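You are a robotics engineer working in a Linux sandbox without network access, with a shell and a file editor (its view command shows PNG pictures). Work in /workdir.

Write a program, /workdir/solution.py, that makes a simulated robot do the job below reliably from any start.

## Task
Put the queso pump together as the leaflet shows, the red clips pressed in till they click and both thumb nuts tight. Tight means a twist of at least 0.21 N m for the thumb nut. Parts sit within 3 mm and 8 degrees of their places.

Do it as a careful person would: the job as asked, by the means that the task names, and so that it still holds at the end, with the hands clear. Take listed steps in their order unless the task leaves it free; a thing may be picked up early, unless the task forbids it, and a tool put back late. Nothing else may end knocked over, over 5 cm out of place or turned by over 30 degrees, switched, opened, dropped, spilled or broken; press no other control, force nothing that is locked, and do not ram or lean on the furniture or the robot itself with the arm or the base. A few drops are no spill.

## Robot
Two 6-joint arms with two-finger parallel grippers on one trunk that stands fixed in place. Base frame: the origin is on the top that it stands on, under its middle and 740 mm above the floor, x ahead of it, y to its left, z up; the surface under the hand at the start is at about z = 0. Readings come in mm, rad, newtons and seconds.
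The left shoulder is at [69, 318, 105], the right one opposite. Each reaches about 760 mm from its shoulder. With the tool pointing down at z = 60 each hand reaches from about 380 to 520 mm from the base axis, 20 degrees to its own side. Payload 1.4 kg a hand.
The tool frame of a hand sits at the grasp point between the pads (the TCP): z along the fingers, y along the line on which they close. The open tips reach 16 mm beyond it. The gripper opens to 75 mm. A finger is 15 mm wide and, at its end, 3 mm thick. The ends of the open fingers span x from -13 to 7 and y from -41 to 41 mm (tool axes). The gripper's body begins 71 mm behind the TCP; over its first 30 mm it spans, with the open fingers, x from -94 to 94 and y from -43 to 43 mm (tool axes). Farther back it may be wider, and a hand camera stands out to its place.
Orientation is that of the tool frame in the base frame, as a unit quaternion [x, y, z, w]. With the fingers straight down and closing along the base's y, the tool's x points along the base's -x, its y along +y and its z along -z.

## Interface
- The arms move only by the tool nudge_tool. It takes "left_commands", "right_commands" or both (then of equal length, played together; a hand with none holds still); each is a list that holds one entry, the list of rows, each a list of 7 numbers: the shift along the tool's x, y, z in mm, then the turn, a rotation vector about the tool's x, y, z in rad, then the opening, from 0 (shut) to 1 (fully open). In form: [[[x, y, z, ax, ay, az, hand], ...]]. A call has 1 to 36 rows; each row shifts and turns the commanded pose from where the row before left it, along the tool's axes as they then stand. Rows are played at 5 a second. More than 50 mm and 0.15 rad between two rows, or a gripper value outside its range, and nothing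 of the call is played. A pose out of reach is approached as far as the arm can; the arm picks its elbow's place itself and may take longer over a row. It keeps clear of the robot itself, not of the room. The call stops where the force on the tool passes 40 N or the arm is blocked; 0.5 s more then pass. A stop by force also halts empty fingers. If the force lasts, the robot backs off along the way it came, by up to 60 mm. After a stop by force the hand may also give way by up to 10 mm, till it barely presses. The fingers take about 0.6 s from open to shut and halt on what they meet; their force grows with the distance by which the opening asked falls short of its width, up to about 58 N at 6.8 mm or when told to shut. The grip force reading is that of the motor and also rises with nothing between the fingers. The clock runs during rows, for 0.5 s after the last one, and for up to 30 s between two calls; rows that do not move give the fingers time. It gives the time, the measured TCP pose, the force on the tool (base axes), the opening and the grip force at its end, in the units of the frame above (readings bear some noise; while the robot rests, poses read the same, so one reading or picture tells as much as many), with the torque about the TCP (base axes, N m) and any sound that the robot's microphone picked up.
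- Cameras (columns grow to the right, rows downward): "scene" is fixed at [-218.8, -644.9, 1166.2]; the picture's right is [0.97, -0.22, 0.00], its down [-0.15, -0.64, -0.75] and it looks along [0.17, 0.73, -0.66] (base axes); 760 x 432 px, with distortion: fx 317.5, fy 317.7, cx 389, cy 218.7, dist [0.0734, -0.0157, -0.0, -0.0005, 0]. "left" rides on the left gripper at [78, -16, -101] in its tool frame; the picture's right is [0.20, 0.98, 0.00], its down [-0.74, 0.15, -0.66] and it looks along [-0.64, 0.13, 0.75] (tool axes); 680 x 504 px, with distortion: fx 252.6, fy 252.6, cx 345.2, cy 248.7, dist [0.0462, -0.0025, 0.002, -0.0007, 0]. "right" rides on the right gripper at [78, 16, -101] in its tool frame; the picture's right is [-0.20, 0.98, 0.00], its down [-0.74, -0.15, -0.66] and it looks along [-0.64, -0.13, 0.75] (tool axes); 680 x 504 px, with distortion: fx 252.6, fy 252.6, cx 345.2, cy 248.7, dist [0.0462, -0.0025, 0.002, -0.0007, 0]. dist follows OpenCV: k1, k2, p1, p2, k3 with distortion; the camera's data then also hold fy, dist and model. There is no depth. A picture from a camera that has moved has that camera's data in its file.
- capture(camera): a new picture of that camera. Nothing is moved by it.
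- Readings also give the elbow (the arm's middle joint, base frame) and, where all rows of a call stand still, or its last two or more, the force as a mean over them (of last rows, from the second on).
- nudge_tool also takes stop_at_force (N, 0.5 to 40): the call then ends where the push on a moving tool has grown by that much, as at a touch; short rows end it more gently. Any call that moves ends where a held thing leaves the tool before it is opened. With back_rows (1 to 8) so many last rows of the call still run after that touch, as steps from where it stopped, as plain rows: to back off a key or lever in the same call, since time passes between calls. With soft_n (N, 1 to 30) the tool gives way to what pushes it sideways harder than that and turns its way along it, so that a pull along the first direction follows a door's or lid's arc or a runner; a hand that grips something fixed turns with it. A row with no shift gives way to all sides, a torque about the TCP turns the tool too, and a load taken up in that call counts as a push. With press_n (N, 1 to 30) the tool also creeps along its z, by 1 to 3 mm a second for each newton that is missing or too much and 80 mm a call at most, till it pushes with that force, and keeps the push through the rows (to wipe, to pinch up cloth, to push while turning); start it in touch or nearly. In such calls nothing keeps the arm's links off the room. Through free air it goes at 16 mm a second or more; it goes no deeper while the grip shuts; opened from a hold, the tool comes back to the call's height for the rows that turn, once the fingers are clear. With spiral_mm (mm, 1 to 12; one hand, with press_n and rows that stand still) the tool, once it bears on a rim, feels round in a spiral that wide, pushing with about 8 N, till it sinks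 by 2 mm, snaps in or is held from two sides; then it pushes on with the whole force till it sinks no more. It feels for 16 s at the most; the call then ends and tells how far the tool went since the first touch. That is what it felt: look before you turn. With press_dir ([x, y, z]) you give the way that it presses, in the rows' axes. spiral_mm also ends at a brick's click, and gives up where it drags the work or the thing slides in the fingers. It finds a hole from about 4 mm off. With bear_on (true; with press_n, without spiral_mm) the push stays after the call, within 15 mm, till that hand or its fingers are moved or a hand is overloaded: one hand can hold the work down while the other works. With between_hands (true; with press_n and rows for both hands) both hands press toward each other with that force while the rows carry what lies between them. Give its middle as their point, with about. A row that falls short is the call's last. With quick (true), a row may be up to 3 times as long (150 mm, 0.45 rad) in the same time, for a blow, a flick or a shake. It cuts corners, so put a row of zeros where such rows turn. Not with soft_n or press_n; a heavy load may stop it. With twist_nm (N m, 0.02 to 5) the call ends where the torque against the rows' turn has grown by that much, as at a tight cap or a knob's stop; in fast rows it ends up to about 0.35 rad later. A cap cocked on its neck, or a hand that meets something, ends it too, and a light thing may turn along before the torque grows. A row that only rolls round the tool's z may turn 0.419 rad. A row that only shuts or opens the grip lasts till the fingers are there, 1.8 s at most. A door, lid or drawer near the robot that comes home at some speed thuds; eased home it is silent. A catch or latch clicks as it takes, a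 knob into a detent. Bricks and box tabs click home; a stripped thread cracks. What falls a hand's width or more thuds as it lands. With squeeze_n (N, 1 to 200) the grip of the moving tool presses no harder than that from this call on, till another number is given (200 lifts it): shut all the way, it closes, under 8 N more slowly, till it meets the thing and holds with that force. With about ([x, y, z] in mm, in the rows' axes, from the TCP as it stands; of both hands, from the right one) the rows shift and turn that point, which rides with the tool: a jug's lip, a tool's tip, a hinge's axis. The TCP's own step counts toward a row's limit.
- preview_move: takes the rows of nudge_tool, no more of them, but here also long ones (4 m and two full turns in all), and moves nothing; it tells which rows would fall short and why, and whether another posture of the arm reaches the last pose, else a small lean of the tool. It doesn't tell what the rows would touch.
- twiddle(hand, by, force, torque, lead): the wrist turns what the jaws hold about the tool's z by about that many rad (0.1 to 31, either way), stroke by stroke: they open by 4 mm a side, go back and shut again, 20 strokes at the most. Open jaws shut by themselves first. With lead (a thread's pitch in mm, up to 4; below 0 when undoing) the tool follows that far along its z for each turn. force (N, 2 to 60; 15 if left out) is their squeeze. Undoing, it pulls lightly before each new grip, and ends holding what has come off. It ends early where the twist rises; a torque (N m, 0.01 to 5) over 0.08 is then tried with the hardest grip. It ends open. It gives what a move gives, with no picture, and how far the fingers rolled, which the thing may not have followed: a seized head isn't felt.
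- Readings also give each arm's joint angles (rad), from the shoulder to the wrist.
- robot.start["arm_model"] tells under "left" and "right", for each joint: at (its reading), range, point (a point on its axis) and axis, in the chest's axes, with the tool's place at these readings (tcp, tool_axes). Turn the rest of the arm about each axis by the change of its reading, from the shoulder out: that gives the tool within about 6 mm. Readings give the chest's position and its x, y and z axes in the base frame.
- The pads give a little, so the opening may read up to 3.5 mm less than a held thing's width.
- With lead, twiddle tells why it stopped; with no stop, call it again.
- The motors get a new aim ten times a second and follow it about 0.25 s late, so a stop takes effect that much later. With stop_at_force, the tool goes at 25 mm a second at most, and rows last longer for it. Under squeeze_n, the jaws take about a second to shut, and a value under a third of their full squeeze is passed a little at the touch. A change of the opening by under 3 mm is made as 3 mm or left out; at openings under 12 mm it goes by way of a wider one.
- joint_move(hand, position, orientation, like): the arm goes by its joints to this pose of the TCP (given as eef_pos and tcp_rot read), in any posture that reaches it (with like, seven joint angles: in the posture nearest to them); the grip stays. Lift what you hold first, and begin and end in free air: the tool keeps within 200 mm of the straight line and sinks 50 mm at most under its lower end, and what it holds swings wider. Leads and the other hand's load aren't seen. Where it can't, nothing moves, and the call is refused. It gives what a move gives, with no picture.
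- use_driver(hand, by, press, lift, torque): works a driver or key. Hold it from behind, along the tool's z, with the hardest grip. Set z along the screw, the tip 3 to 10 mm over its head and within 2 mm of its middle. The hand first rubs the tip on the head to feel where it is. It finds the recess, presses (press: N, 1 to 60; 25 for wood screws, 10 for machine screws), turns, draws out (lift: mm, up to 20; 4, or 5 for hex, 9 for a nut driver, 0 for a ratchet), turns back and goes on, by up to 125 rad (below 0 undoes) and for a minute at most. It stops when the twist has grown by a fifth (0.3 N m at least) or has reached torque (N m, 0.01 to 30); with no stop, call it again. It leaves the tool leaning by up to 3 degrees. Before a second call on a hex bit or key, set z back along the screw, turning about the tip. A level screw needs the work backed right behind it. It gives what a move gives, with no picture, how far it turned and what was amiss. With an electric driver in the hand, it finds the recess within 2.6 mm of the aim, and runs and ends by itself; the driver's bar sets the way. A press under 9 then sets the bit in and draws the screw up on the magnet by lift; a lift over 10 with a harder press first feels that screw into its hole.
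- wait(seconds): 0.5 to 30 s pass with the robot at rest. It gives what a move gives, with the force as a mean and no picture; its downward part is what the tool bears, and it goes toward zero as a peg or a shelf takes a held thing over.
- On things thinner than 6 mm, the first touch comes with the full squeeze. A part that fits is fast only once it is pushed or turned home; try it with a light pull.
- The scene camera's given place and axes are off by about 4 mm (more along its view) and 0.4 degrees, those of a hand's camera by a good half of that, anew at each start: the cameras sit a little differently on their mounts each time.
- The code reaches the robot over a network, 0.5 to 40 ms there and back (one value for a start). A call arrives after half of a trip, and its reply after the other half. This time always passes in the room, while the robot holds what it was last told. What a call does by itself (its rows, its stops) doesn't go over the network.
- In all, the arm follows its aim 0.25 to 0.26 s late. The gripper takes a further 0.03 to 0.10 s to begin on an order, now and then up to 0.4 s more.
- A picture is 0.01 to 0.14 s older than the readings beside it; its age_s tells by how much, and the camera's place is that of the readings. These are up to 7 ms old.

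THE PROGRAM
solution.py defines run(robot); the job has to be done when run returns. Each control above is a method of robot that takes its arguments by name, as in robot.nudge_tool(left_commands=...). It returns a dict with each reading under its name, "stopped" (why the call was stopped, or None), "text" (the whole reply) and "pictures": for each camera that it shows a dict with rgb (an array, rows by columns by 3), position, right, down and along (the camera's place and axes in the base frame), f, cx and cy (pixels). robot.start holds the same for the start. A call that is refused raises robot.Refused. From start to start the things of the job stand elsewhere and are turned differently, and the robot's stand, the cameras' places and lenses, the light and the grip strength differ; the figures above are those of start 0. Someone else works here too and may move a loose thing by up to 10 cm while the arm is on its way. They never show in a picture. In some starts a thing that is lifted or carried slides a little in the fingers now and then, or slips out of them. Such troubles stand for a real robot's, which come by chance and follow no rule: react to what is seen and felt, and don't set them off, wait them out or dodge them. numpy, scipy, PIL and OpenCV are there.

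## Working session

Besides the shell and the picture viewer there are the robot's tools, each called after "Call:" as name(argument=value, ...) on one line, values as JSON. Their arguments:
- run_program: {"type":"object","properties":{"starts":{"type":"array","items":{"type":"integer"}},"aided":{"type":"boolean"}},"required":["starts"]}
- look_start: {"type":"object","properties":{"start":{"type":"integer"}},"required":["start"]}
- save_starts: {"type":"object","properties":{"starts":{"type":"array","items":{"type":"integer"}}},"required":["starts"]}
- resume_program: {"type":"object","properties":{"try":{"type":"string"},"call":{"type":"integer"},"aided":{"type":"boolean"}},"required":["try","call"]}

Start 0 reads:
time: 0.0
left_eef_pos: [189.7, 623.9, 122.4]
left_tcp_rot: [-0.003, 1.0, 0.005, 0.008]
left_wrist_force: [0.0, -0.6, 0.6]
left_torque: [0.02, 0.03, 0.0]
left_gripper_width: 75.1
left_gripper_force: 0.1
left_joint angles: [-1.082, 0.354, 0.0, 1.415, 1.356, 1.562, -1.077]
left_elbow: [112.1, 398.0, 353.0]
right_eef_pos: [398.6, -295.0, 121.6]
right_tcp_rot: [0.001, 1.0, 0.005, -0.009]
right_wrist_force: [0.0, 0.4, 0.5]
right_torque: [-0.01, -0.02, 0.0]
right_gripper_width: 75.1
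right_gripper_force: 0.1
right_joint angles: [0.009, 0.452, 0.0, 1.286, 1.421, 1.56, 0.01]
right_elbow: [195.0, -299.1, 342.8]
chest position: [0.0, -0.1, 105.1]
chest axes: [[1.0, 0.0, 0.0], [0.0, 1.0, 0.0], [0.0, 0.0, 1.0]]
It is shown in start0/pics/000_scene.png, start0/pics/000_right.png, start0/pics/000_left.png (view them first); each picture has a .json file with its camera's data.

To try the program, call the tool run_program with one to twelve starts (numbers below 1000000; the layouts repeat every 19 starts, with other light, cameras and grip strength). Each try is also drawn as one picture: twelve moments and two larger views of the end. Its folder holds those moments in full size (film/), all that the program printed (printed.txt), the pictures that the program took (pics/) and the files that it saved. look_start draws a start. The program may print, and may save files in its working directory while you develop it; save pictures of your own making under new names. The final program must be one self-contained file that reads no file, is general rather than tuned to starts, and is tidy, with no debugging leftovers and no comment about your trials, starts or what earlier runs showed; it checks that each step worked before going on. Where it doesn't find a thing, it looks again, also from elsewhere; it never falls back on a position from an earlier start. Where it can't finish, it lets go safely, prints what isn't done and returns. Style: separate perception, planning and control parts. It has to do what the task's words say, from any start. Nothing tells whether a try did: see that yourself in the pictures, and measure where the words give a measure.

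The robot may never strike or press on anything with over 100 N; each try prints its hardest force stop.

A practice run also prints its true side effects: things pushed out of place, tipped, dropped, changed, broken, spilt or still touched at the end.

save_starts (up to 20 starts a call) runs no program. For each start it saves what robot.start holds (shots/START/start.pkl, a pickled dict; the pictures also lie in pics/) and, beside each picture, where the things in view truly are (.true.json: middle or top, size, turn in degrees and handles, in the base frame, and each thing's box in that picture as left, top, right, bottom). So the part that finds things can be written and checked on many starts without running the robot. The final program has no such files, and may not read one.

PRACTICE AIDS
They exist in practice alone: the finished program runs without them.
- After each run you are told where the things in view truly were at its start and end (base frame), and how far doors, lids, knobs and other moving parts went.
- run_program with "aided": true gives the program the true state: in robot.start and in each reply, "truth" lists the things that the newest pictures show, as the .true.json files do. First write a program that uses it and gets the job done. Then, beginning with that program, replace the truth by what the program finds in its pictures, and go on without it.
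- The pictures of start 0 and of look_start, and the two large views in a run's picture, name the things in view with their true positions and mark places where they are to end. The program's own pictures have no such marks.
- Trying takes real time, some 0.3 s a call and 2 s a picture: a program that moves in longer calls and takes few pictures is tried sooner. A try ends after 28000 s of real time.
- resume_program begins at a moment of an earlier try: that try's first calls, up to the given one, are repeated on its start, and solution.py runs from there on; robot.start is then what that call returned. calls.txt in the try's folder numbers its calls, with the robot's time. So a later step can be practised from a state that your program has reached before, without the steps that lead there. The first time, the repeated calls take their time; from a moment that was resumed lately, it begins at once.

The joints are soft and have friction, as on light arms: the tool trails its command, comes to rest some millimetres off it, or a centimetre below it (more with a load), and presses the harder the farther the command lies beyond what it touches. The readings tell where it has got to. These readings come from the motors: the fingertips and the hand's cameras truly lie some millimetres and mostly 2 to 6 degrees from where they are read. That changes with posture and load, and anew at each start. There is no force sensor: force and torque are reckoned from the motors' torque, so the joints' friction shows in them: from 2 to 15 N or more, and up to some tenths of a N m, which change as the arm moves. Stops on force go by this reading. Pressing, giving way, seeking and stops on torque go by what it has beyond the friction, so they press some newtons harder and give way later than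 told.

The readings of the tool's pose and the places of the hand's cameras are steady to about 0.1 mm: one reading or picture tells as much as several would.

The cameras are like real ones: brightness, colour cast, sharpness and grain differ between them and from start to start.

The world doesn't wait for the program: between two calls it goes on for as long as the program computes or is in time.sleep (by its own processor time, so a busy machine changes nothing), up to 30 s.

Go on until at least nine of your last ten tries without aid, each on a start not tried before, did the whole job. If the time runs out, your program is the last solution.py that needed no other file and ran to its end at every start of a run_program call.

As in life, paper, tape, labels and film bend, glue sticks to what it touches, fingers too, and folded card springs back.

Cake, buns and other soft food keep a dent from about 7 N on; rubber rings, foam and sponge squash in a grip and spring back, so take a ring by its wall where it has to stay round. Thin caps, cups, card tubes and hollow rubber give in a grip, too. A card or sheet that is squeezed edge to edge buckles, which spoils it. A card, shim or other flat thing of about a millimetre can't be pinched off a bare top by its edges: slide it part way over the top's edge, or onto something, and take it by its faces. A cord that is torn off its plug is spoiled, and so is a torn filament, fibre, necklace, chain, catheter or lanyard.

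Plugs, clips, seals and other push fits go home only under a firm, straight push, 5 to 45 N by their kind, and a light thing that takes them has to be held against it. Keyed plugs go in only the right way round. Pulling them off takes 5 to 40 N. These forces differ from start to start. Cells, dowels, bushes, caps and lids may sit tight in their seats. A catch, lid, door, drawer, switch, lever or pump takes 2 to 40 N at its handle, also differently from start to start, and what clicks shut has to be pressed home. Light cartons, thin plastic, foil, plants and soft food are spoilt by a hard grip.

```bash
cd /workdir; ls -laR . | head -50; cat start0/pics/*.json; nproc; free -g; python3 -c "import cv2, scipy, numpy; print(cv2.__version__, scipy.__version__, numpy.__version__)"
```

```text
.:
total 16
drwxr-xr-x  4 agent agent 4096 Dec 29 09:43 .
drwxr-xr-x 22 root  root  4096 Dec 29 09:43 ..
drwxr-xr-x  2 agent agent 4096 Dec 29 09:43 pics
drwxr-xr-x  3 agent agent 4096 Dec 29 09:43 start0

./pics:
total 8
drwxr-xr-x 2 agent agent 4096 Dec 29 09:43 .
drwxr-xr-x 4 agent agent 4096 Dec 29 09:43 ..

./start0:
total 12
drwxr-xr-x 3 agent agent 4096 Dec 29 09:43 .
drwxr-xr-x 4 agent agent 4096 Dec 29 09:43 ..
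drwxr-xr-x 2 agent agent 4096 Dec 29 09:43 pics

./start0/pics:
total 1348
drwxr-xr-x 2 agent agent   4096 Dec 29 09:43 .
drwxr-xr-x 3 agent agent   4096 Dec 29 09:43 ..
-rw-r--r-- 1 agent agent    271 Jan  1  1970 000_left.json
-rw-r--r-- 1 agent agent 413442 Jan  1  1970 000_left.png
-rw-r--r-- 1 agent agent    274 Jan  1  1970 000_right.json
-rw-r--r-- 1 agent agent 390621 Jan  1  1970 000_right.png
-rw-r--r-- 1 agent agent    273 Jan  1  1970 000_scene.json
-rw-r--r-- 1 agent agent 550394 Jan  1  1970 000_scene.png
{"position": [110.2, 606.7, 221.0], "right": [-0.2089, 0.9779, 0.0062], "down": [0.727, 0.151, 0.6698], "along": [0.6542, 0.1445, -0.7425], "f": 252.6, "cx": 345.2, "cy": 248.7, "fy": 252.6, "dist": [0.0462, -0.0025, 0.002, -0.0007, 0], "model": "radial", "age_s": 0.034}{"position": [322.1, -279.4, 224.3], "right": [0.2041, 0.979, 0.0053], "down": [0.7495, -0.1597, 0.6424], "along": [0.6298, -0.1272, -0.7663], "f": 252.6, "cx": 345.2, "cy": 248.7, "fy": 252.6, "dist": [0.0462, -0.0025, 0.002, -0.0007, 0], "model": "radial", "age_s": 0.046}{"position": [-218.8, -644.9, 1166.2], "right": [0.975, -0.2222, 0.0], "down": [-0.1467, -0.6438, -0.751], "along": [0.1669, 0.7322, -0.6603], "f": 317.5, "cx": 389.0, "cy": 218.7, "fy": 317.7, "dist": [0.0734, -0.0157, -0.0, -0.0005, 0], "model": "radial", "age_s": 0.031}2
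               total        used        free      shared  buff/cache   available
Mem:               3           0           3           0           0           3
Swap:              0           0           0
4.12.0 1.16.1 2.3.5
```

View /workdir/start0/pics/000_scene.png

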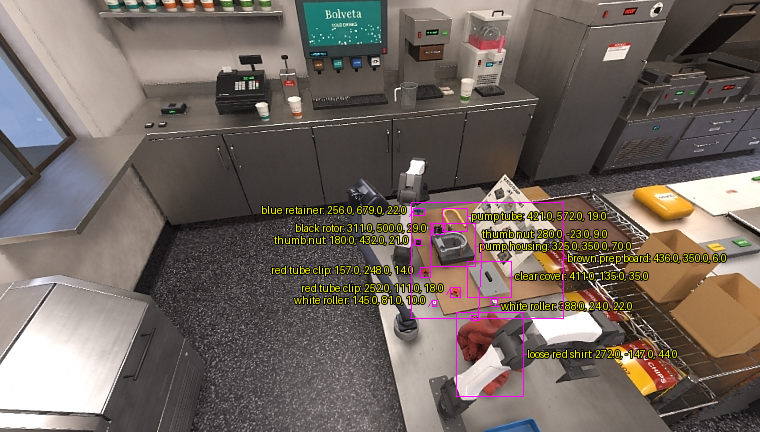

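View /workdir/start0/pics/000_right.png

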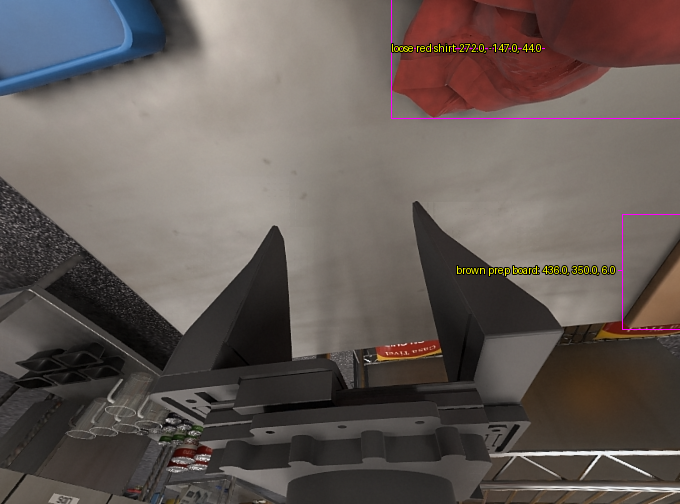

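View /workdir/start0/pics/000_left.png

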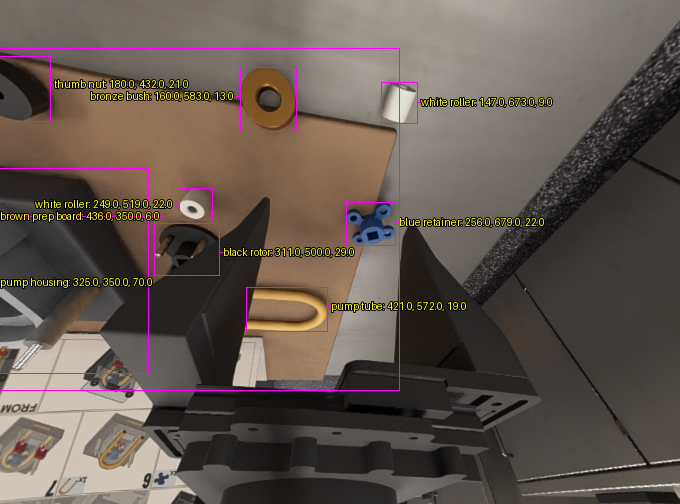

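Call:
save_starts(starts=[0,1,2,3,4,5,6,7,8,9,10,11,12,13,14,15,16,17,18])

```text
shots/0: start.pkl, pics/000_scene.true.json, pics/000_right.true.json, pics/000_left.true.json
shots/1: start.pkl, pics/000_scene.true.json, pics/000_right.true.json, pics/000_left.true.json
shots/2: start.pkl, pics/000_scene.true.json, pics/000_right.true.json, pics/000_left.true.json
shots/3: start.pkl, pics/000_scene.true.json, pics/000_right.true.json, pics/000_left.true.json
shots/4: start.pkl, pics/000_scene.true.json, pics/000_right.true.json, pics/000_left.true.json
shots/5: start.pkl, pics/000_scene.true.json, pics/000_right.true.json, pics/000_left.true.json
shots/6: start.pkl, pics/000_scene.true.json, pics/000_right.true.json, pics/000_left.true.json
shots/7: start.pkl, pics/000_scene.true.json, pics/000_right.true.json, pics/000_left.true.json
shots/8: start.pkl, pics/000_scene.true.json, pics/000_right.true.json, pics/000_left.true.json
shots/9: start.pkl, pics/000_scene.true.json, pics/000_right.true.json, pics/000_left.true.json
shots/10: start.pkl, pics/000_scene.true.json, pics/000_right.true.json, pics/000_left.true.json
shots/11: start.pkl, pics/000_scene.true.json, pics/000_right.true.json, pics/000_left.true.json
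shots/12: start.pkl, pics/000_scene.true.json, pics/000_right.true.json, pics/000_left.true.json
shots/13: start.pkl, pics/000_scene.true.json, pics/000_right.true.json, pics/000_left.true.json
shots/14: start.pkl, pics/000_scene.true.json, pics/000_right.true.json, pics/000_left.true.json
shots/15: start.pkl, pics/000_scene.true.json, pics/000_right.true.json, pics/000_left.true.json
shots/16: start.pkl, pics/000_scene.true.json, pics/000_right.true.json, pics/000_left.true.json
shots/17: start.pkl, pics/000_scene.true.json, pics/000_right.true.json, pics/000_left.true.json
shots/18: start.pkl, pics/000_scene.true.json, pics/000_right.true.json, pics/000_left.true.json
```

```bash
cd /workdir; ls shots/0 shots/0/pics; cat shots/0/pics/000_scene.true.json; echo; python3 -c "
import pickle
d=pickle.load(open('shots/0/start.pkl','rb'))
for k,v in d.items():
    if k=='pictures':
        for c,p in v.items(): print(c,{a:(b if a!='rgb' else b.shape) for a,b in p.items()})
    else: print(k,':',v)
"
```

```text
shots/0:
pics
start.pkl

shots/0/pics:
000_left.json
000_left.png
000_left.true.json
000_right.json
000_right.png
000_right.true.json
000_scene.json
000_scene.png
000_scene.true.json
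{"time_s": 0.0, "things": [{"name": "pump housing", "centre": [325.0, 350.0, 70.0], "size": [172.0, 166.0, 116.0], "yaw": -90.0, "tilt": 0, "foot_top_z": [12.0, 128.0], "box": [430, 223, 475, 266]}, {"name": "bronze bush", "centre": [160.0, 583.0, 13.0], "size": [36.0, 34.0, 9.0], "yaw": 63.0, "tilt": 33, "foot_top_z": [-3.0, 30.0]}, {"name": "black rotor", "centre": [311.0, 500.0, 29.0], "size": [58.0, 58.0, 34.0], "yaw": -90.0, "tilt": 0, "foot_top_z": [12.0, 46.0], "box": [433, 223, 444, 234]}, {"name": "white roller", "centre": [249.0, 519.0, 22.0], "size": [19.0, 18.0, 20.0], "yaw": -78.0, "tilt": 0, "foot_top_z": [12.0, 32.0]}, {"name": "white roller", "centre": [147.0, 673.0, 9.0], "size": [19.0, 18.0, 20.0], "yaw": 85.0, "tilt": 90, "foot_top_z": [0.0, 18.0]}, {"name": "white roller", "centre": [145.0, 81.0, 10.0], "size": [19.0, 18.0, 20.0], "yaw": 92.0, "tilt": 0, "foot_top_z": [0.0, 20.0], "box": [432, 300, 436, 306]}, {"name": "white roller", "centre": [388.0, 24.0, 22.0], "size": [19.0, 18.0, 20.0], "yaw": 173.0, "tilt": 0, "foot_top_z": [12.0, 32.0], "box": [491, 299, 497, 306]}, {"name": "blue retainer", "centre": [256.0, 679.0, 22.0], "size": [45.0, 45.0, 20.0], "yaw": -156.0, "tilt": 0, "foot_top_z": [12.0, 32.0], "box": [413, 208, 424, 215]}, {"name": "pump tube", "centre": [421.0, 572.0, 19.0], "size": [93.0, 164.0, 14.0], "yaw": 0.0, "tilt": 0, "foot_top_z": [12.0, 26.0], "box": [442, 208, 467, 231]}, {"name": "clear cover", "centre": [411.0, 135.0, 35.0], "size": [172.0, 120.0, 47.0], "yaw": -90.0, "tilt": 0, "foot_top_z": [12.0, 59.0], "box": [467, 262, 510, 297]}, {"name": "red tube clip", "centre": [157.0, 248.0, 14.0], "size": [32.0, 12.0, 33.0], "yaw": -166.0, "tilt": 90, "foot_top_z": [0.0, 27.0], "box": [420, 267, 430, 277]}, {"name": "red tube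 clip", "centre": [252.0, 111.0, 18.0], "size": [32.0, 12.0, 33.0], "yaw": 140.0, "tilt": 90, "foot_top_z": [12.0, 24.0], "box": [450, 287, 460, 297]}, {"name": "thumb nut", "centre": [180.0, 432.0, 21.0], "size": [30.0, 30.0, 18.0], "yaw": 88.0, "tilt": 0, "foot_top_z": [12.0, 30.0], "box": [415, 239, 421, 245]}, {"name": "thumb nut", "centre": [280.0, -23.0, 9.0], "size": [30.0, 30.0, 18.0], "yaw": -56.0, "tilt": 180, "foot_top_z": [0.0, 18.0], "box": [471, 315, 478, 320]}, {"name": "loose red shirt", "centre": [272.0, -147.0, 44.0], "corners": [[335.0, -72.0, 61.0], [181.0, -76.0, 3.0], [208.0, -295.0, 7.0], [357.0, -249.0, 2.0]], "top_z": 144.0, "own_corners": [[177.0, -157.0, 5.0], [282.0, -128.0, 2.0], [192.0, -277.0, 12.0], [202.0, -88.0, 1.0]], "lies_open": 0.12, "neck": [383.0, -180.0, 5.0], "box": [456, 312, 523, 396]}, {"name": "brown prep board", "centre": [436.0, 350.0, 6.0], "size": [660.0, 540.0, 12.0], "yaw": -90.0, "tilt": 0, "foot_top_z": [0.0, 12.0], "box": [411, 202, 563, 318]}]}
stopped : None
text : time: 0.0
left_eef_pos: [189.7, 623.9, 122.4]
left_tcp_rot: [-0.003, 1.0, 0.005, 0.008]
left_wrist_force: [0.0, -0.6, 0.6]
left_torque: [0.02, 0.03, 0.0]
left_gripper_width: 75.1
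left_gripper_force: 0.1
left_joint angles: [-1.082, 0.354, 0.0, 1.415, 1.356, 1.562, -1.077]
left_elbow: [112.1, 398.0, 353.0]
right_eef_pos: [398.6, -295.0, 121.6]
right_tcp_rot: [0.001, 1.0, 0.005, -0.009]
right_wrist_force: [0.0, 0.4, 0.5]
right_torque: [-0.01, -0.02, 0.0]
right_gripper_width: 75.1
right_gripper_force: 0.1
right_joint angles: [0.009, 0.452, 0.0, 1.286, 1.421, 1.56, 0.01]
right_elbow: [195.0, -299.1, 342.8]
chest position: [0.0, -0.1, 105.1]
chest axes: [[1.0, 0.0, 0.0], [0.0, 1.0, 0.0], [0.0, 0.0, 1.0]]
time : 0.0
left_eef_pos : [189.7, 623.9, 122.4]
left_tcp_rot : [-0.003, 1.0, 0.005, 0.008]
left_wrist_force : [0.0, -0.6, 0.6]
left_torque : [0.02, 0.03, 0.0]
left_gripper_width : 75.1
left_gripper_force : 0.1
left_joint angles : [-1.082, 0.354, 0.0, 1.415, 1.356, 1.562, -1.077]
left_elbow : [112.1, 398.0, 353.0]
right_eef_pos : [398.6, -295.0, 121.6]
right_tcp_rot : [0.001, 1.0, 0.005, -0.009]
right_wrist_force : [0.0, 0.4, 0.5]
right_torque : [-0.01, -0.02, 0.0]
right_gripper_width : 75.1
right_gripper_force : 0.1
right_joint angles : [0.009, 0.452, 0.0, 1.286, 1.421, 1.56, 0.01]
right_elbow : [195.0, -299.1, 342.8]
chest position : [0.0, -0.1, 105.1]
chest axes : [[1.0, 0.0, 0.0], [0.0, 1.0, 0.0], [0.0, 0.0, 1.0]]
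scene {'position': array([-218.8, -644.9, 1166.2]), 'right': array([ 0.975 , -0.2222,  0.    ]), 'down': array([-0.1467, -0.6438, -0.751 ]), 'along': array([ 0.1669,  0.7322, -0.6603]), 'f': 317.5, 'cx': 389.0, 'cy': 218.7, 'fy': 317.7, 'dist': array([ 0.0734, -0.0157, -0.    , -0.0005,  0.    ]), 'model': 'radial', 'age_s': 0.031, 'rgb': (432, 760, 3)}
right {'position': array([ 322.1, -279.4,  224.3]), 'right': array([0.2041, 0.979 , 0.0053]), 'down': array([ 0.7495, -0.1597,  0.6424]), 'along': array([ 0.6298, -0.1272, -0.7663]), 'f': 252.6, 'cx': 345.2, 'cy': 248.7, 'fy': 252.6, 'dist': array([ 0.0462, -0.0025,  0.002 , -0.0007,  0.    ]), 'model': 'radial', 'age_s': 0.046, 'rgb': (504, 680, 3)}
left {'position': array([110.2, 606.7, 221. ]), 'right': array([-0.2089,  0.9779,  0.0062]), 'down': array([0.727 , 0.151 , 0.6698]), 'along': array([ 0.6542,  0.1445, -0.7425]), 'f': 252.6, 'cx': 345.2, 'cy': 248.7, 'fy': 252.6, 'dist': array([ 0.0462, -0.0025,  0.002 , -0.0007,  0.    ]), 'model': 'radial', 'age_s': 0.034, 'rgb': (504, 680, 3)}
arm_model : {'left': {'at': [-1.0828, 0.35395, 0.0, 1.41476, 1.3556, 1.56207, -1.07757], 'range': [[-2.58309, 3.01942], [-1.53589, 2.05949], [0.0, 0.0], [0.03491, 3.05433], [-1.53589, 1.53589], [0.03491, 3.10669], [-2.05949, 2.05949]], 'point': [[60.0, 300.0, -40.9], [69.4, 317.7, 0.0], [69.4, 317.7, 0.0], [112.3, 398.5, 247.7], [230.5, 621.1, 258.3], [249.6, 657.1, 185.0], [231.6, 622.6, 149.0]], 'axis': [[0.0, 0.0, -1.0], [-0.8833, 0.4689, 0.0], [0.0, 0.0, 0.0], [-0.8833, 0.4689, 0.0], [-0.8833, 0.4689, 0.0], [0.4688, 0.8831, 0.0171], [-0.0157, -0.011, 0.9998]], 'slides': [False, False, False, False, False, False, False], 'tcp': [189.7, 623.8, 17.4], 'tool_axes': [[-0.9999, -0.005, -0.0158], [-0.0052, 0.9999, 0.011], [0.0157, 0.011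, -0.9998]]}, 'right': {'at': [0.00838, 0.45152, 0.0, 1.28648, 1.42122, 1.56032, 0.01012], 'range': [[-2.58309, 3.01942], [-1.53589, 2.05949], [0.0, 0.0], [0.03491, 3.05433], [-1.53589, 1.53589], [0.03491, 3.10669], [-2.05949, 2.05949]], 'point': [[60.0, -300.0, -40.9], [80.0, -299.8, 0.0], [80.0, -299.8, 0.0], [195.2, -298.8, 237.6], [446.8, -296.7, 256.0], [485.0, -296.4, 181.3], [444.8, -296.4, 146.7]], 'axis': [[0.0, 0.0, 1.0], [-0.0085, 1.0, 0.0], [0.0, 0.0, 0.0], [-0.0085, 1.0, 0.0], [-0.0085, 1.0, 0.0], [-0.9998, -0.0085, 0.0176], [-0.0177, 0.0103, -0.9998]], 'slides': [False, False, False, False, False, False, False], 'tcp': [398.5, -295.0, 16.5], 'tool_axes': [[-0.9998, 0.0017, 0.0177], [0.0019, 0.9999, 0.0103], [-0.0177, 0.0103, -0.9998]]}}
```

```bash
cd /workdir; python3 -c "
import json
for s in range(19):
    th={}
    L=[]
    for c in ['scene','left','right']:
        for t in json.load(open(f'shots/{s}/pics/000_{c}.true.json'))['things']:
            key=(t['name'],tuple(t['centre']))
            th[key]=t
    print('--- start',s)
    for k,t in th.items():
        print('  ',t['name'],t['centre'],t.get('size'),'yaw',t.get('yaw'),'tilt',t.get('tilt'),t.get('foot_top_z'), [x for x in t if x not in ('name','centre','size','yaw','tilt','foot_top_z','box')])
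" > all_truth.txt; head -150 all_truth.txt
```

```text
--- start 0
   pump housing [325.0, 350.0, 70.0] [172.0, 166.0, 116.0] yaw -90.0 tilt 0 [12.0, 128.0] []
   bronze bush [160.0, 583.0, 13.0] [36.0, 34.0, 9.0] yaw 63.0 tilt 33 [-3.0, 30.0] []
   black rotor [311.0, 500.0, 29.0] [58.0, 58.0, 34.0] yaw -90.0 tilt 0 [12.0, 46.0] []
   white roller [249.0, 519.0, 22.0] [19.0, 18.0, 20.0] yaw -78.0 tilt 0 [12.0, 32.0] []
   white roller [147.0, 673.0, 9.0] [19.0, 18.0, 20.0] yaw 85.0 tilt 90 [0.0, 18.0] []
   white roller [145.0, 81.0, 10.0] [19.0, 18.0, 20.0] yaw 92.0 tilt 0 [0.0, 20.0] []
   white roller [388.0, 24.0, 22.0] [19.0, 18.0, 20.0] yaw 173.0 tilt 0 [12.0, 32.0] []
   blue retainer [256.0, 679.0, 22.0] [45.0, 45.0, 20.0] yaw -156.0 tilt 0 [12.0, 32.0] []
   pump tube [421.0, 572.0, 19.0] [93.0, 164.0, 14.0] yaw 0.0 tilt 0 [12.0, 26.0] []
   clear cover [411.0, 135.0, 35.0] [172.0, 120.0, 47.0] yaw -90.0 tilt 0 [12.0, 59.0] []
   red tube clip [157.0, 248.0, 14.0] [32.0, 12.0, 33.0] yaw -166.0 tilt 90 [0.0, 27.0] []
   red tube clip [252.0, 111.0, 18.0] [32.0, 12.0, 33.0] yaw 140.0 tilt 90 [12.0, 24.0] []
   thumb nut [180.0, 432.0, 21.0] [30.0, 30.0, 18.0] yaw 88.0 tilt 0 [12.0, 30.0] []
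   thumb nut [280.0, -23.0, 9.0] [30.0, 30.0, 18.0] yaw -56.0 tilt 180 [0.0, 18.0] []
   loose red shirt [272.0, -147.0, 44.0] None yaw None tilt None None ['corners', 'top_z', 'own_corners', 'lies_open', 'neck']
   brown prep board [436.0, 350.0, 6.0] [660.0, 540.0, 12.0] yaw -90.0 tilt 0 [0.0, 12.0] []
--- start 1
   pump housing [325.0, -50.0, 70.0] [172.0, 166.0, 116.0] yaw -90.0 tilt 0 [12.0, 128.0] []
   bronze bush [186.0, 276.0, 17.0] [36.0, 34.0, 9.0] yaw 147.0 tilt 0 [12.0, 21.0] []
   black rotor [250.0, 118.0, 29.0] [58.0, 58.0, 34.0] yaw 101.0 tilt 0 [12.0, 46.0] []
   white roller [478.0, 61.0, 22.0] [19.0, 18.0, 20.0] yaw 59.0 tilt 0 [12.0, 32.0] []
   white roller [191.0, 164.0, 22.0] [19.0, 18.0, 20.0] yaw -148.0 tilt 0 [12.0, 32.0] []
   white roller [180.0, -360.0, 22.0] [19.0, 18.0, 20.0] yaw -95.0 tilt 0 [12.0, 32.0] []
   white roller [315.0, -313.0, 22.0] [19.0, 18.0, 20.0] yaw -172.0 tilt 0 [12.0, 32.0] []
   blue retainer [314.0, 244.0, 22.0] [45.0, 45.0, 20.0] yaw -55.0 tilt 0 [12.0, 32.0] []
   pump tube [421.0, 172.0, 19.0] [93.0, 164.0, 14.0] yaw 0.0 tilt 0 [12.0, 26.0] []
   clear cover [411.0, -265.0, 35.0] [172.0, 120.0, 47.0] yaw -90.0 tilt 0 [12.0, 59.0] []
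   red tube clip [79.0, -53.0, 6.0] [32.0, 12.0, 33.0] yaw 41.0 tilt 90 [0.0, 12.0] []
   red tube clip [285.0, -387.0, 15.0] [32.0, 12.0, 33.0] yaw 44.0 tilt 99 [0.0, 29.0] []
   thumb nut [183.0, -19.0, 21.0] [30.0, 30.0, 18.0] yaw -69.0 tilt 0 [12.0, 30.0] []
   thumb nut [463.0, -90.0, 21.0] [30.0, 30.0, 18.0] yaw 62.0 tilt 0 [12.0, 30.0] []
   brown prep board [436.0, -50.0, 6.0] [660.0, 540.0, 12.0] yaw -90.0 tilt 0 [0.0, 12.0] []
   loose red shirt [272.0, -547.0, 44.0] None yaw None tilt None None ['corners', 'top_z', 'own_corners', 'lies_open', 'neck']
--- start 2
   pump housing [300.0, 279.0, 70.0] [172.0, 166.0, 116.0] yaw 79.0 tilt 0 [12.0, 128.0] []
   bronze bush [195.0, 684.0, 14.0] [36.0, 34.0, 9.0] yaw -166.0 tilt 36 [-2.0, 31.0] []
   black rotor [295.0, 534.0, 29.0] [58.0, 58.0, 34.0] yaw -91.0 tilt 0 [12.0, 46.0] []
   white roller [281.0, 617.0, 22.0] [19.0, 18.0, 20.0] yaw 34.0 tilt 0 [12.0, 32.0] []
   white roller [184.0, 582.0, 22.0] [19.0, 18.0, 20.0] yaw -72.0 tilt 0 [12.0, 32.0] []
   white roller [214.0, 44.0, 22.0] [19.0, 18.0, 20.0] yaw 2.0 tilt 0 [12.0, 32.0] []
   white roller [307.0, 133.0, 22.0] [19.0, 18.0, 20.0] yaw -94.0 tilt 0 [12.0, 32.0] []
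   blue retainer [398.0, 687.0, 20.0] [45.0, 45.0, 20.0] yaw 52.0 tilt 23 [-1.0, 41.0] []
   pump tube [421.0, 552.0, 19.0] [93.0, 164.0, 14.0] yaw -6.0 tilt 0 [12.0, 26.0] []
   clear cover [398.0, 69.0, 35.0] [172.0, 120.0, 47.0] yaw -95.0 tilt 0 [12.0, 59.0] []
   red tube clip [174.0, 180.0, 18.0] [32.0, 12.0, 33.0] yaw -137.0 tilt 90 [12.0, 24.0] []
   red tube clip [428.0, 298.0, 18.0] [32.0, 12.0, 33.0] yaw -89.0 tilt 90 [12.0, 24.0] []
   thumb nut [140.0, 228.0, 9.0] [30.0, 30.0, 18.0] yaw -102.0 tilt 0 [0.0, 18.0] []
   thumb nut [272.0, -17.0, 9.0] [30.0, 30.0, 18.0] yaw -45.0 tilt 180 [0.0, 18.0] []
   brown prep board [436.0, 350.0, 6.0] [660.0, 540.0, 12.0] yaw -90.0 tilt 0 [0.0, 12.0] []
   queso pump leaflet [603.0, 350.0, 145.0] [420.0, 193.0, 265.0] yaw -90.0 tilt 0 [12.0, 277.0] []
--- start 3
   pump housing [309.0, 355.0, 70.0] [172.0, 166.0, 116.0] yaw -88.0 tilt 0 [12.0, 128.0] []
   bronze bush [165.0, 571.0, 17.0] [36.0, 34.0, 9.0] yaw 81.0 tilt 0 [12.0, 21.0] []
   black rotor [256.0, 661.0, 29.0] [58.0, 58.0, 34.0] yaw 9.0 tilt 0 [12.0, 46.0] []
   white roller [458.0, 467.0, 22.0] [19.0, 18.0, 20.0] yaw 37.0 tilt 0 [12.0, 32.0] []
   white roller [350.0, 505.0, 22.0] [19.0, 18.0, 20.0] yaw -39.0 tilt 0 [12.0, 32.0] []
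   white roller [191.0, -5.0, 9.0] [19.0, 18.0, 20.0] yaw -2.0 tilt 90 [-3.0, 21.0] []
   white roller [272.0, 30.0, 22.0] [19.0, 18.0, 20.0] yaw 117.0 tilt 0 [12.0, 32.0] []
   blue retainer [404.0, 484.0, 22.0] [45.0, 45.0, 20.0] yaw -179.0 tilt 0 [12.0, 32.0] []
   pump tube [415.0, 627.0, 19.0] [93.0, 164.0, 14.0] yaw 176.0 tilt 0 [12.0, 26.0] []
   clear cover [401.0, 142.0, 35.0] [172.0, 120.0, 47.0] yaw -88.0 tilt 0 [12.0, 59.0] []
   red tube clip [173.0, 386.0, 18.0] [32.0, 12.0, 33.0] yaw 125.0 tilt 90 [12.0, 24.0] []
   red tube clip [160.0, 144.0, 18.0] [32.0, 12.0, 33.0] yaw -51.0 tilt 90 [12.0, 24.0] []
   thumb nut [263.0, 196.0, 21.0] [30.0, 30.0, 18.0] yaw -38.0 tilt 0 [12.0, 30.0] []
   thumb nut [286.0, 134.0, 21.0] [30.0, 30.0, 18.0] yaw -88.0 tilt 0 [12.0, 30.0] []
   loose red shirt [272.0, -147.0, 44.0] None yaw None tilt None None ['corners', 'top_z', 'own_corners', 'lies_open', 'neck']
   brown prep board [420.0, 358.0, 6.0] [660.0, 540.0, 12.0] yaw -88.0 tilt 0 [0.0, 12.0] []
--- start 4
   pump housing [325.0, 350.0, 70.0] [172.0, 166.0, 116.0] yaw -90.0 tilt 0 [12.0, 128.0] []
   bronze bush [470.0, 414.0, 17.0] [36.0, 34.0, 9.0] yaw -119.0 tilt 0 [12.0, 21.0] []
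   black rotor [415.0, 533.0, 29.0] [58.0, 58.0, 34.0] yaw -62.0 tilt 0 [12.0, 46.0] []
   white roller [262.0, 697.0, 9.0] [19.0, 18.0, 20.0] yaw -172.0 tilt 90 [-4.0, 22.0] []
   white roller [144.0, 479.0, 9.0] [19.0, 18.0, 20.0] yaw 89.0 tilt 90 [0.0, 18.0] []
   white roller [223.0, -14.0, 9.0] [19.0, 18.0, 20.0] yaw 180.0 tilt 90 [0.0, 18.0] []
   white roller [247.0, 108.0, 22.0] [19.0, 18.0, 20.0] yaw -3.0 tilt 0 [12.0, 32.0] []
   blue retainer [308.0, 567.0, 22.0] [45.0, 45.0, 20.0] yaw -84.0 tilt 0 [12.0, 32.0] []
   pump tube [464.0, 668.0, 19.0] [93.0, 164.0, 14.0] yaw 114.0 tilt 0 [12.0, 26.0] []
   clear cover [411.0, 135.0, 35.0] [172.0, 120.0, 47.0] yaw -90.0 tilt 0 [12.0, 59.0] []
   red tube clip [159.0, 159.0, 15.0] [32.0, 12.0, 33.0] yaw -76.0 tilt 117 [0.0, 30.0] []
   red tube clip [319.0, 140.0, 18.0] [32.0, 12.0, 33.0] yaw -149.0 tilt 90 [12.0, 24.0] []
   thumb nut [155.0, 388.0, 14.0] [30.0, 30.0, 18.0] yaw 127.0 tilt 50 [-8.0, 36.0] []
   thumb nut [358.0, 10.0, 14.0] [30.0, 30.0, 18.0] yaw 178.0 tilt 50 [-4.0, 32.0] []
   loose red shirt [272.0, -147.0, 44.0] None yaw None tilt None None ['corners', 'top_z', 'own_corners', 'lies_open', 'neck']
   brown prep board [436.0, 350.0, 6.0] [660.0, 540.0, 12.0] yaw -90.0 tilt 0 [0.0, 12.0] []
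--- start 5
   pump housing [325.0, -50.0, 70.0] [172.0, 166.0, 116.0] yaw -90.0 tilt 0 [12.0, 128.0] []
   bronze bush [458.0, 4.0, 17.0] [36.0, 34.0, 9.0] yaw -19.0 tilt 0 [12.0, 21.0] []
   black rotor [290.0, 152.0, 29.0] [58.0, 58.0, 34.0] yaw 2.0 tilt 0 [12.0, 46.0] []
   white roller [228.0, 174.0, 22.0] [19.0, 18.0, 20.0] yaw 20.0 tilt 0 [12.0, 32.0] []
   white roller [478.0, 69.0, 22.0] [19.0, 18.0, 20.0] yaw 169.0 tilt 0 [12.0, 32.0] []
   white roller [180.0, -362.0, 22.0] [19.0, 18.0, 20.0] yaw -92.0 tilt 0 [12.0, 32.0] []
   white roller [479.0, -172.0, 22.0] [19.0, 18.0, 20.0] yaw 75.0 tilt 0 [12.0, 32.0] []
   blue retainer [219.0, 265.0, 22.0] [45.0, 45.0, 20.0] yaw 125.0 tilt 0 [12.0, 32.0] []
   pump tube [494.0, 248.0, 19.0] [93.0, 164.0, 14.0] yaw 108.0 tilt 0 [12.0, 26.0] []
   clear cover [420.0, -349.0, 35.0] [172.0, 120.0, 47.0] yaw -169.0 tilt 0 [12.0, 59.0] []
   red tube clip [309.0, -173.0, 18.0] [32.0, 12.0, 33.0] yaw -38.0 tilt 90 [12.0, 24.0] []
   red tube clip [243.0, -390.0, 14.0] [32.0, 12.0, 33.0] yaw -17.0 tilt 113 [0.0, 28.0] []
   thumb nut [155.0, -40.0, 14.0] [30.0, 30.0, 18.0] yaw 8.0 tilt 46 [-5.0, 32.0] []
   thumb nut [443.0, -213.0, 21.0] [30.0, 30.0, 18.0] yaw 97.0 tilt 0 [12.0, 30.0] []
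   brown prep board [436.0, -50.0, 6.0] [660.0, 540.0, 12.0] yaw -90.0 tilt 0 [0.0, 12.0] []
   loose red shirt [272.0, -547.0, 44.0] None yaw None tilt None None ['corners', 'top_z', 'own_corners', 'lies_open', 'neck']
--- start 6
   pump housing [303.0, 352.0, 70.0] [172.0, 166.0, 116.0] yaw -176.0 tilt 0 [12.0, 128.0] []
   bronze bush [176.0, 614.0, 17.0] [36.0, 34.0, 9.0] yaw -18.0 tilt 0 [12.0, 21.0] []
   black rotor [282.0, 496.0, 29.0] [58.0, 58.0, 34.0] yaw 72.0 tilt 0 [12.0, 46.0] []
   white roller [175.0, 527.0, 22.0] [19.0, 18.0, 20.0] yaw 174.0 tilt 0 [12.0, 32.0] []
   white roller [285.0, 646.0, 22.0] [19.0, 18.0, 20.0] yaw -143.0 tilt 0 [12.0, 32.0] []
   white roller [194.0, 66.0, 22.0] [19.0, 18.0, 20.0] yaw 164.0 tilt 0 [12.0, 32.0] []
   white roller [193.0, 140.0, 22.0] [19.0, 18.0, 20.0] yaw -36.0 tilt 0 [12.0, 32.0] []
   blue retainer [207.0, 684.0, 21.0] [45.0, 45.0, 20.0] yaw 43.0 tilt 25 [-1.0, 43.0] []
   pump tube [421.0, 572.0, 19.0] [93.0, 164.0, 14.0] yaw 0.0 tilt 0 [12.0, 26.0] []
   clear cover [362.0, 51.0, 35.0] [172.0, 120.0, 47.0] yaw -85.0 tilt 0 [12.0, 59.0] []
   red tube clip [129.0, 423.0, 6.0] [32.0, 12.0, 33.0] yaw -130.0 tilt 90 [0.0, 12.0] []
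   red tube clip [262.0, 76.0, 18.0] [32.0, 12.0, 33.0] yaw -95.0 tilt 90 [12.0, 24.0] []
   thumb nut [271.0, 174.0, 21.0] [30.0, 30.0, 18.0] yaw -74.0 tilt 0 [12.0, 30.0] []
   thumb nut [440.0, 262.0, 21.0] [30.0, 30.0, 18.0] yaw 64.0 tilt 0 [12.0, 30.0] []
   brown prep board [436.0, 350.0, 6.0] [660.0, 540.0, 12.0] yaw -90.0 tilt 0 [0.0, 12.0] []
   queso pump leaflet [603.0, 350.0, 145.0] [420.0, 193.0, 265.0] yaw -90.0 tilt 0 [12.0, 277.0] []
--- start 7
   pump housing [325.0, -50.0, 70.0] [172.0, 166.0, 116.0] yaw -90.0 tilt 0 [12.0, 128.0] []
   bronze bush [458.0, 40.0, 17.0] [36.0, 34.0, 9.0] yaw -10.0 tilt 0 [12.0, 21.0] []
   black rotor [297.0, 115.0, 29.0] [58.0, 58.0, 34.0] yaw 149.0 tilt 0 [12.0, 46.0] []
   white roller [243.0, 181.0, 22.0] [19.0, 18.0, 20.0] yaw 44.0 tilt 0 [12.0, 32.0] []
   white roller [145.0, 250.0, 9.0] [19.0, 18.0, 20.0] yaw -86.0 tilt 90 [-3.0, 21.0] []
   white roller [188.0, -369.0, 22.0] [19.0, 18.0, 20.0] yaw 21.0 tilt 0 [12.0, 32.0] []
   white roller [437.0, -143.0, 22.0] [19.0, 18.0, 20.0] yaw -7.0 tilt 0 [12.0, 32.0] []
   blue retainer [311.0, 262.0, 22.0] [45.0, 45.0, 20.0] yaw -20.0 tilt 0 [12.0, 32.0] []
   pump tube [421.0, 172.0, 19.0] [93.0, 164.0, 14.0] yaw 0.0 tilt 0 [12.0, 26.0] []
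   clear cover [411.0, -265.0, 35.0] [172.0, 120.0, 47.0] yaw -90.0 tilt 0 [12.0, 59.0] []
   red tube clip [180.0, -90.0, 18.0] [32.0, 12.0, 33.0] yaw 130.0 tilt 90 [12.0, 24.0] []
   red tube clip [310.0, -388.0, 13.0] [32.0, 12.0, 33.0] yaw -46.0 tilt 90 [0.0, 27.0] []
   thumb nut [133.0, -99.0, 9.0] [30.0, 30.0, 18.0] yaw -9.0 tilt 0 [0.0, 18.0] []
   thumb nut [323.0, -278.0, 21.0] [30.0, 30.0, 18.0] yaw -179.0 tilt 0 [12.0, 30.0] []
   brown prep board [436.0, -50.0, 6.0] [660.0, 540.0, 12.0] yaw -90.0 tilt 0 [0.0, 12.0] []
   loose red shirt [272.0, -547.0, 44.0] None yaw None tilt None None ['corners', 'top_z', 'own_corners', 'lies_open', 'neck']
--- start 8
   pump housing [325.0, 350.0, 70.0] [172.0, 166.0, 116.0] yaw -90.0 tilt 0 [12.0, 128.0] []
   bronze bush [303.0, 564.0, 17.0] [36.0, 34.0, 9.0] yaw 114.0 tilt 0 [12.0, 21.0] []
   black rotor [157.0, 682.0, 26.0] [58.0, 58.0, 34.0] yaw -167.0 tilt 20 [-4.0, 56.0] []
   white roller [380.0, 463.0, 22.0] [19.0, 18.0, 20.0] yaw -158.0 tilt 0 [12.0, 32.0] []
   white roller [234.0, 527.0, 22.0] [19.0, 18.0, 20.0] yaw 3.0 tilt 0 [12.0, 32.0] []
   white roller [154.0, 62.0, 10.0] [19.0, 18.0, 20.0] yaw 160.0 tilt 0 [0.0, 20.0] []
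   white roller [258.0, 68.0, 22.0] [19.0, 18.0, 20.0] yaw -73.0 tilt 0 [12.0, 32.0] []
   blue retainer [287.0, 661.0, 22.0] [45.0, 45.0, 20.0] yaw -142.0 tilt 0 [12.0, 32.0] []
   pump tube [421.0, 572.0, 19.0] [93.0, 164.0, 14.0] yaw 0.0 tilt 0 [12.0, 26.0] []
   clear cover [411.0, 135.0, 35.0] [172.0, 120.0, 47.0] yaw -90.0 tilt 0 [12.0, 59.0] []
   red tube clip [169.0, 372.0, 18.0] [32.0, 12.0, 33.0] yaw -179.0 tilt 90 [12.0, 24.0] []
   red tube clip [226.0, 135.0, 29.0] [32.0, 12.0, 33.0] yaw -90.0 tilt 0 [12.0, 45.0] []
   thumb nut [276.0, 150.0, 21.0] [30.0, 30.0, 18.0] yaw 59.0 tilt 0 [12.0, 30.0] []
```

```bash
cd /workdir; python3 -c "
import pickle,cv2,numpy as np
ims=[]
for s in range(19):
    d=pickle.load(open(f'shots/{s}/start.pkl','rb'))
    print(s,d['left_eef_pos'],d['right_eef_pos'],d['chest position'],d['scene']['position'],d['scene']['f'],d['scene']['rgb'].shape,d['left']['f'],d['left']['rgb'].shape)
    im=d['scene']['rgb']
    if s==0: cv2.imwrite('v.png',cv2.resize(im[150:400,340:660,::-1],None,fx=4,fy=4,interpolation=cv2.INTER_CUBIC))
"
```

```text
Traceback (most recent call last):
  File "<string>", line 6, in <module>
    print(s,d['left_eef_pos'],d['right_eef_pos'],d['chest position'],d['scene']['position'],d['scene']['f'],d['scene']['rgb'].shape,d['left']['f'],d['left']['rgb'].shape)
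                                                                     ~^^^^^^^^^
KeyError: 'scene'
```

View /workdir/v.png

```text
The path /workdir/v.png does not exist. Please provide a valid path.
```

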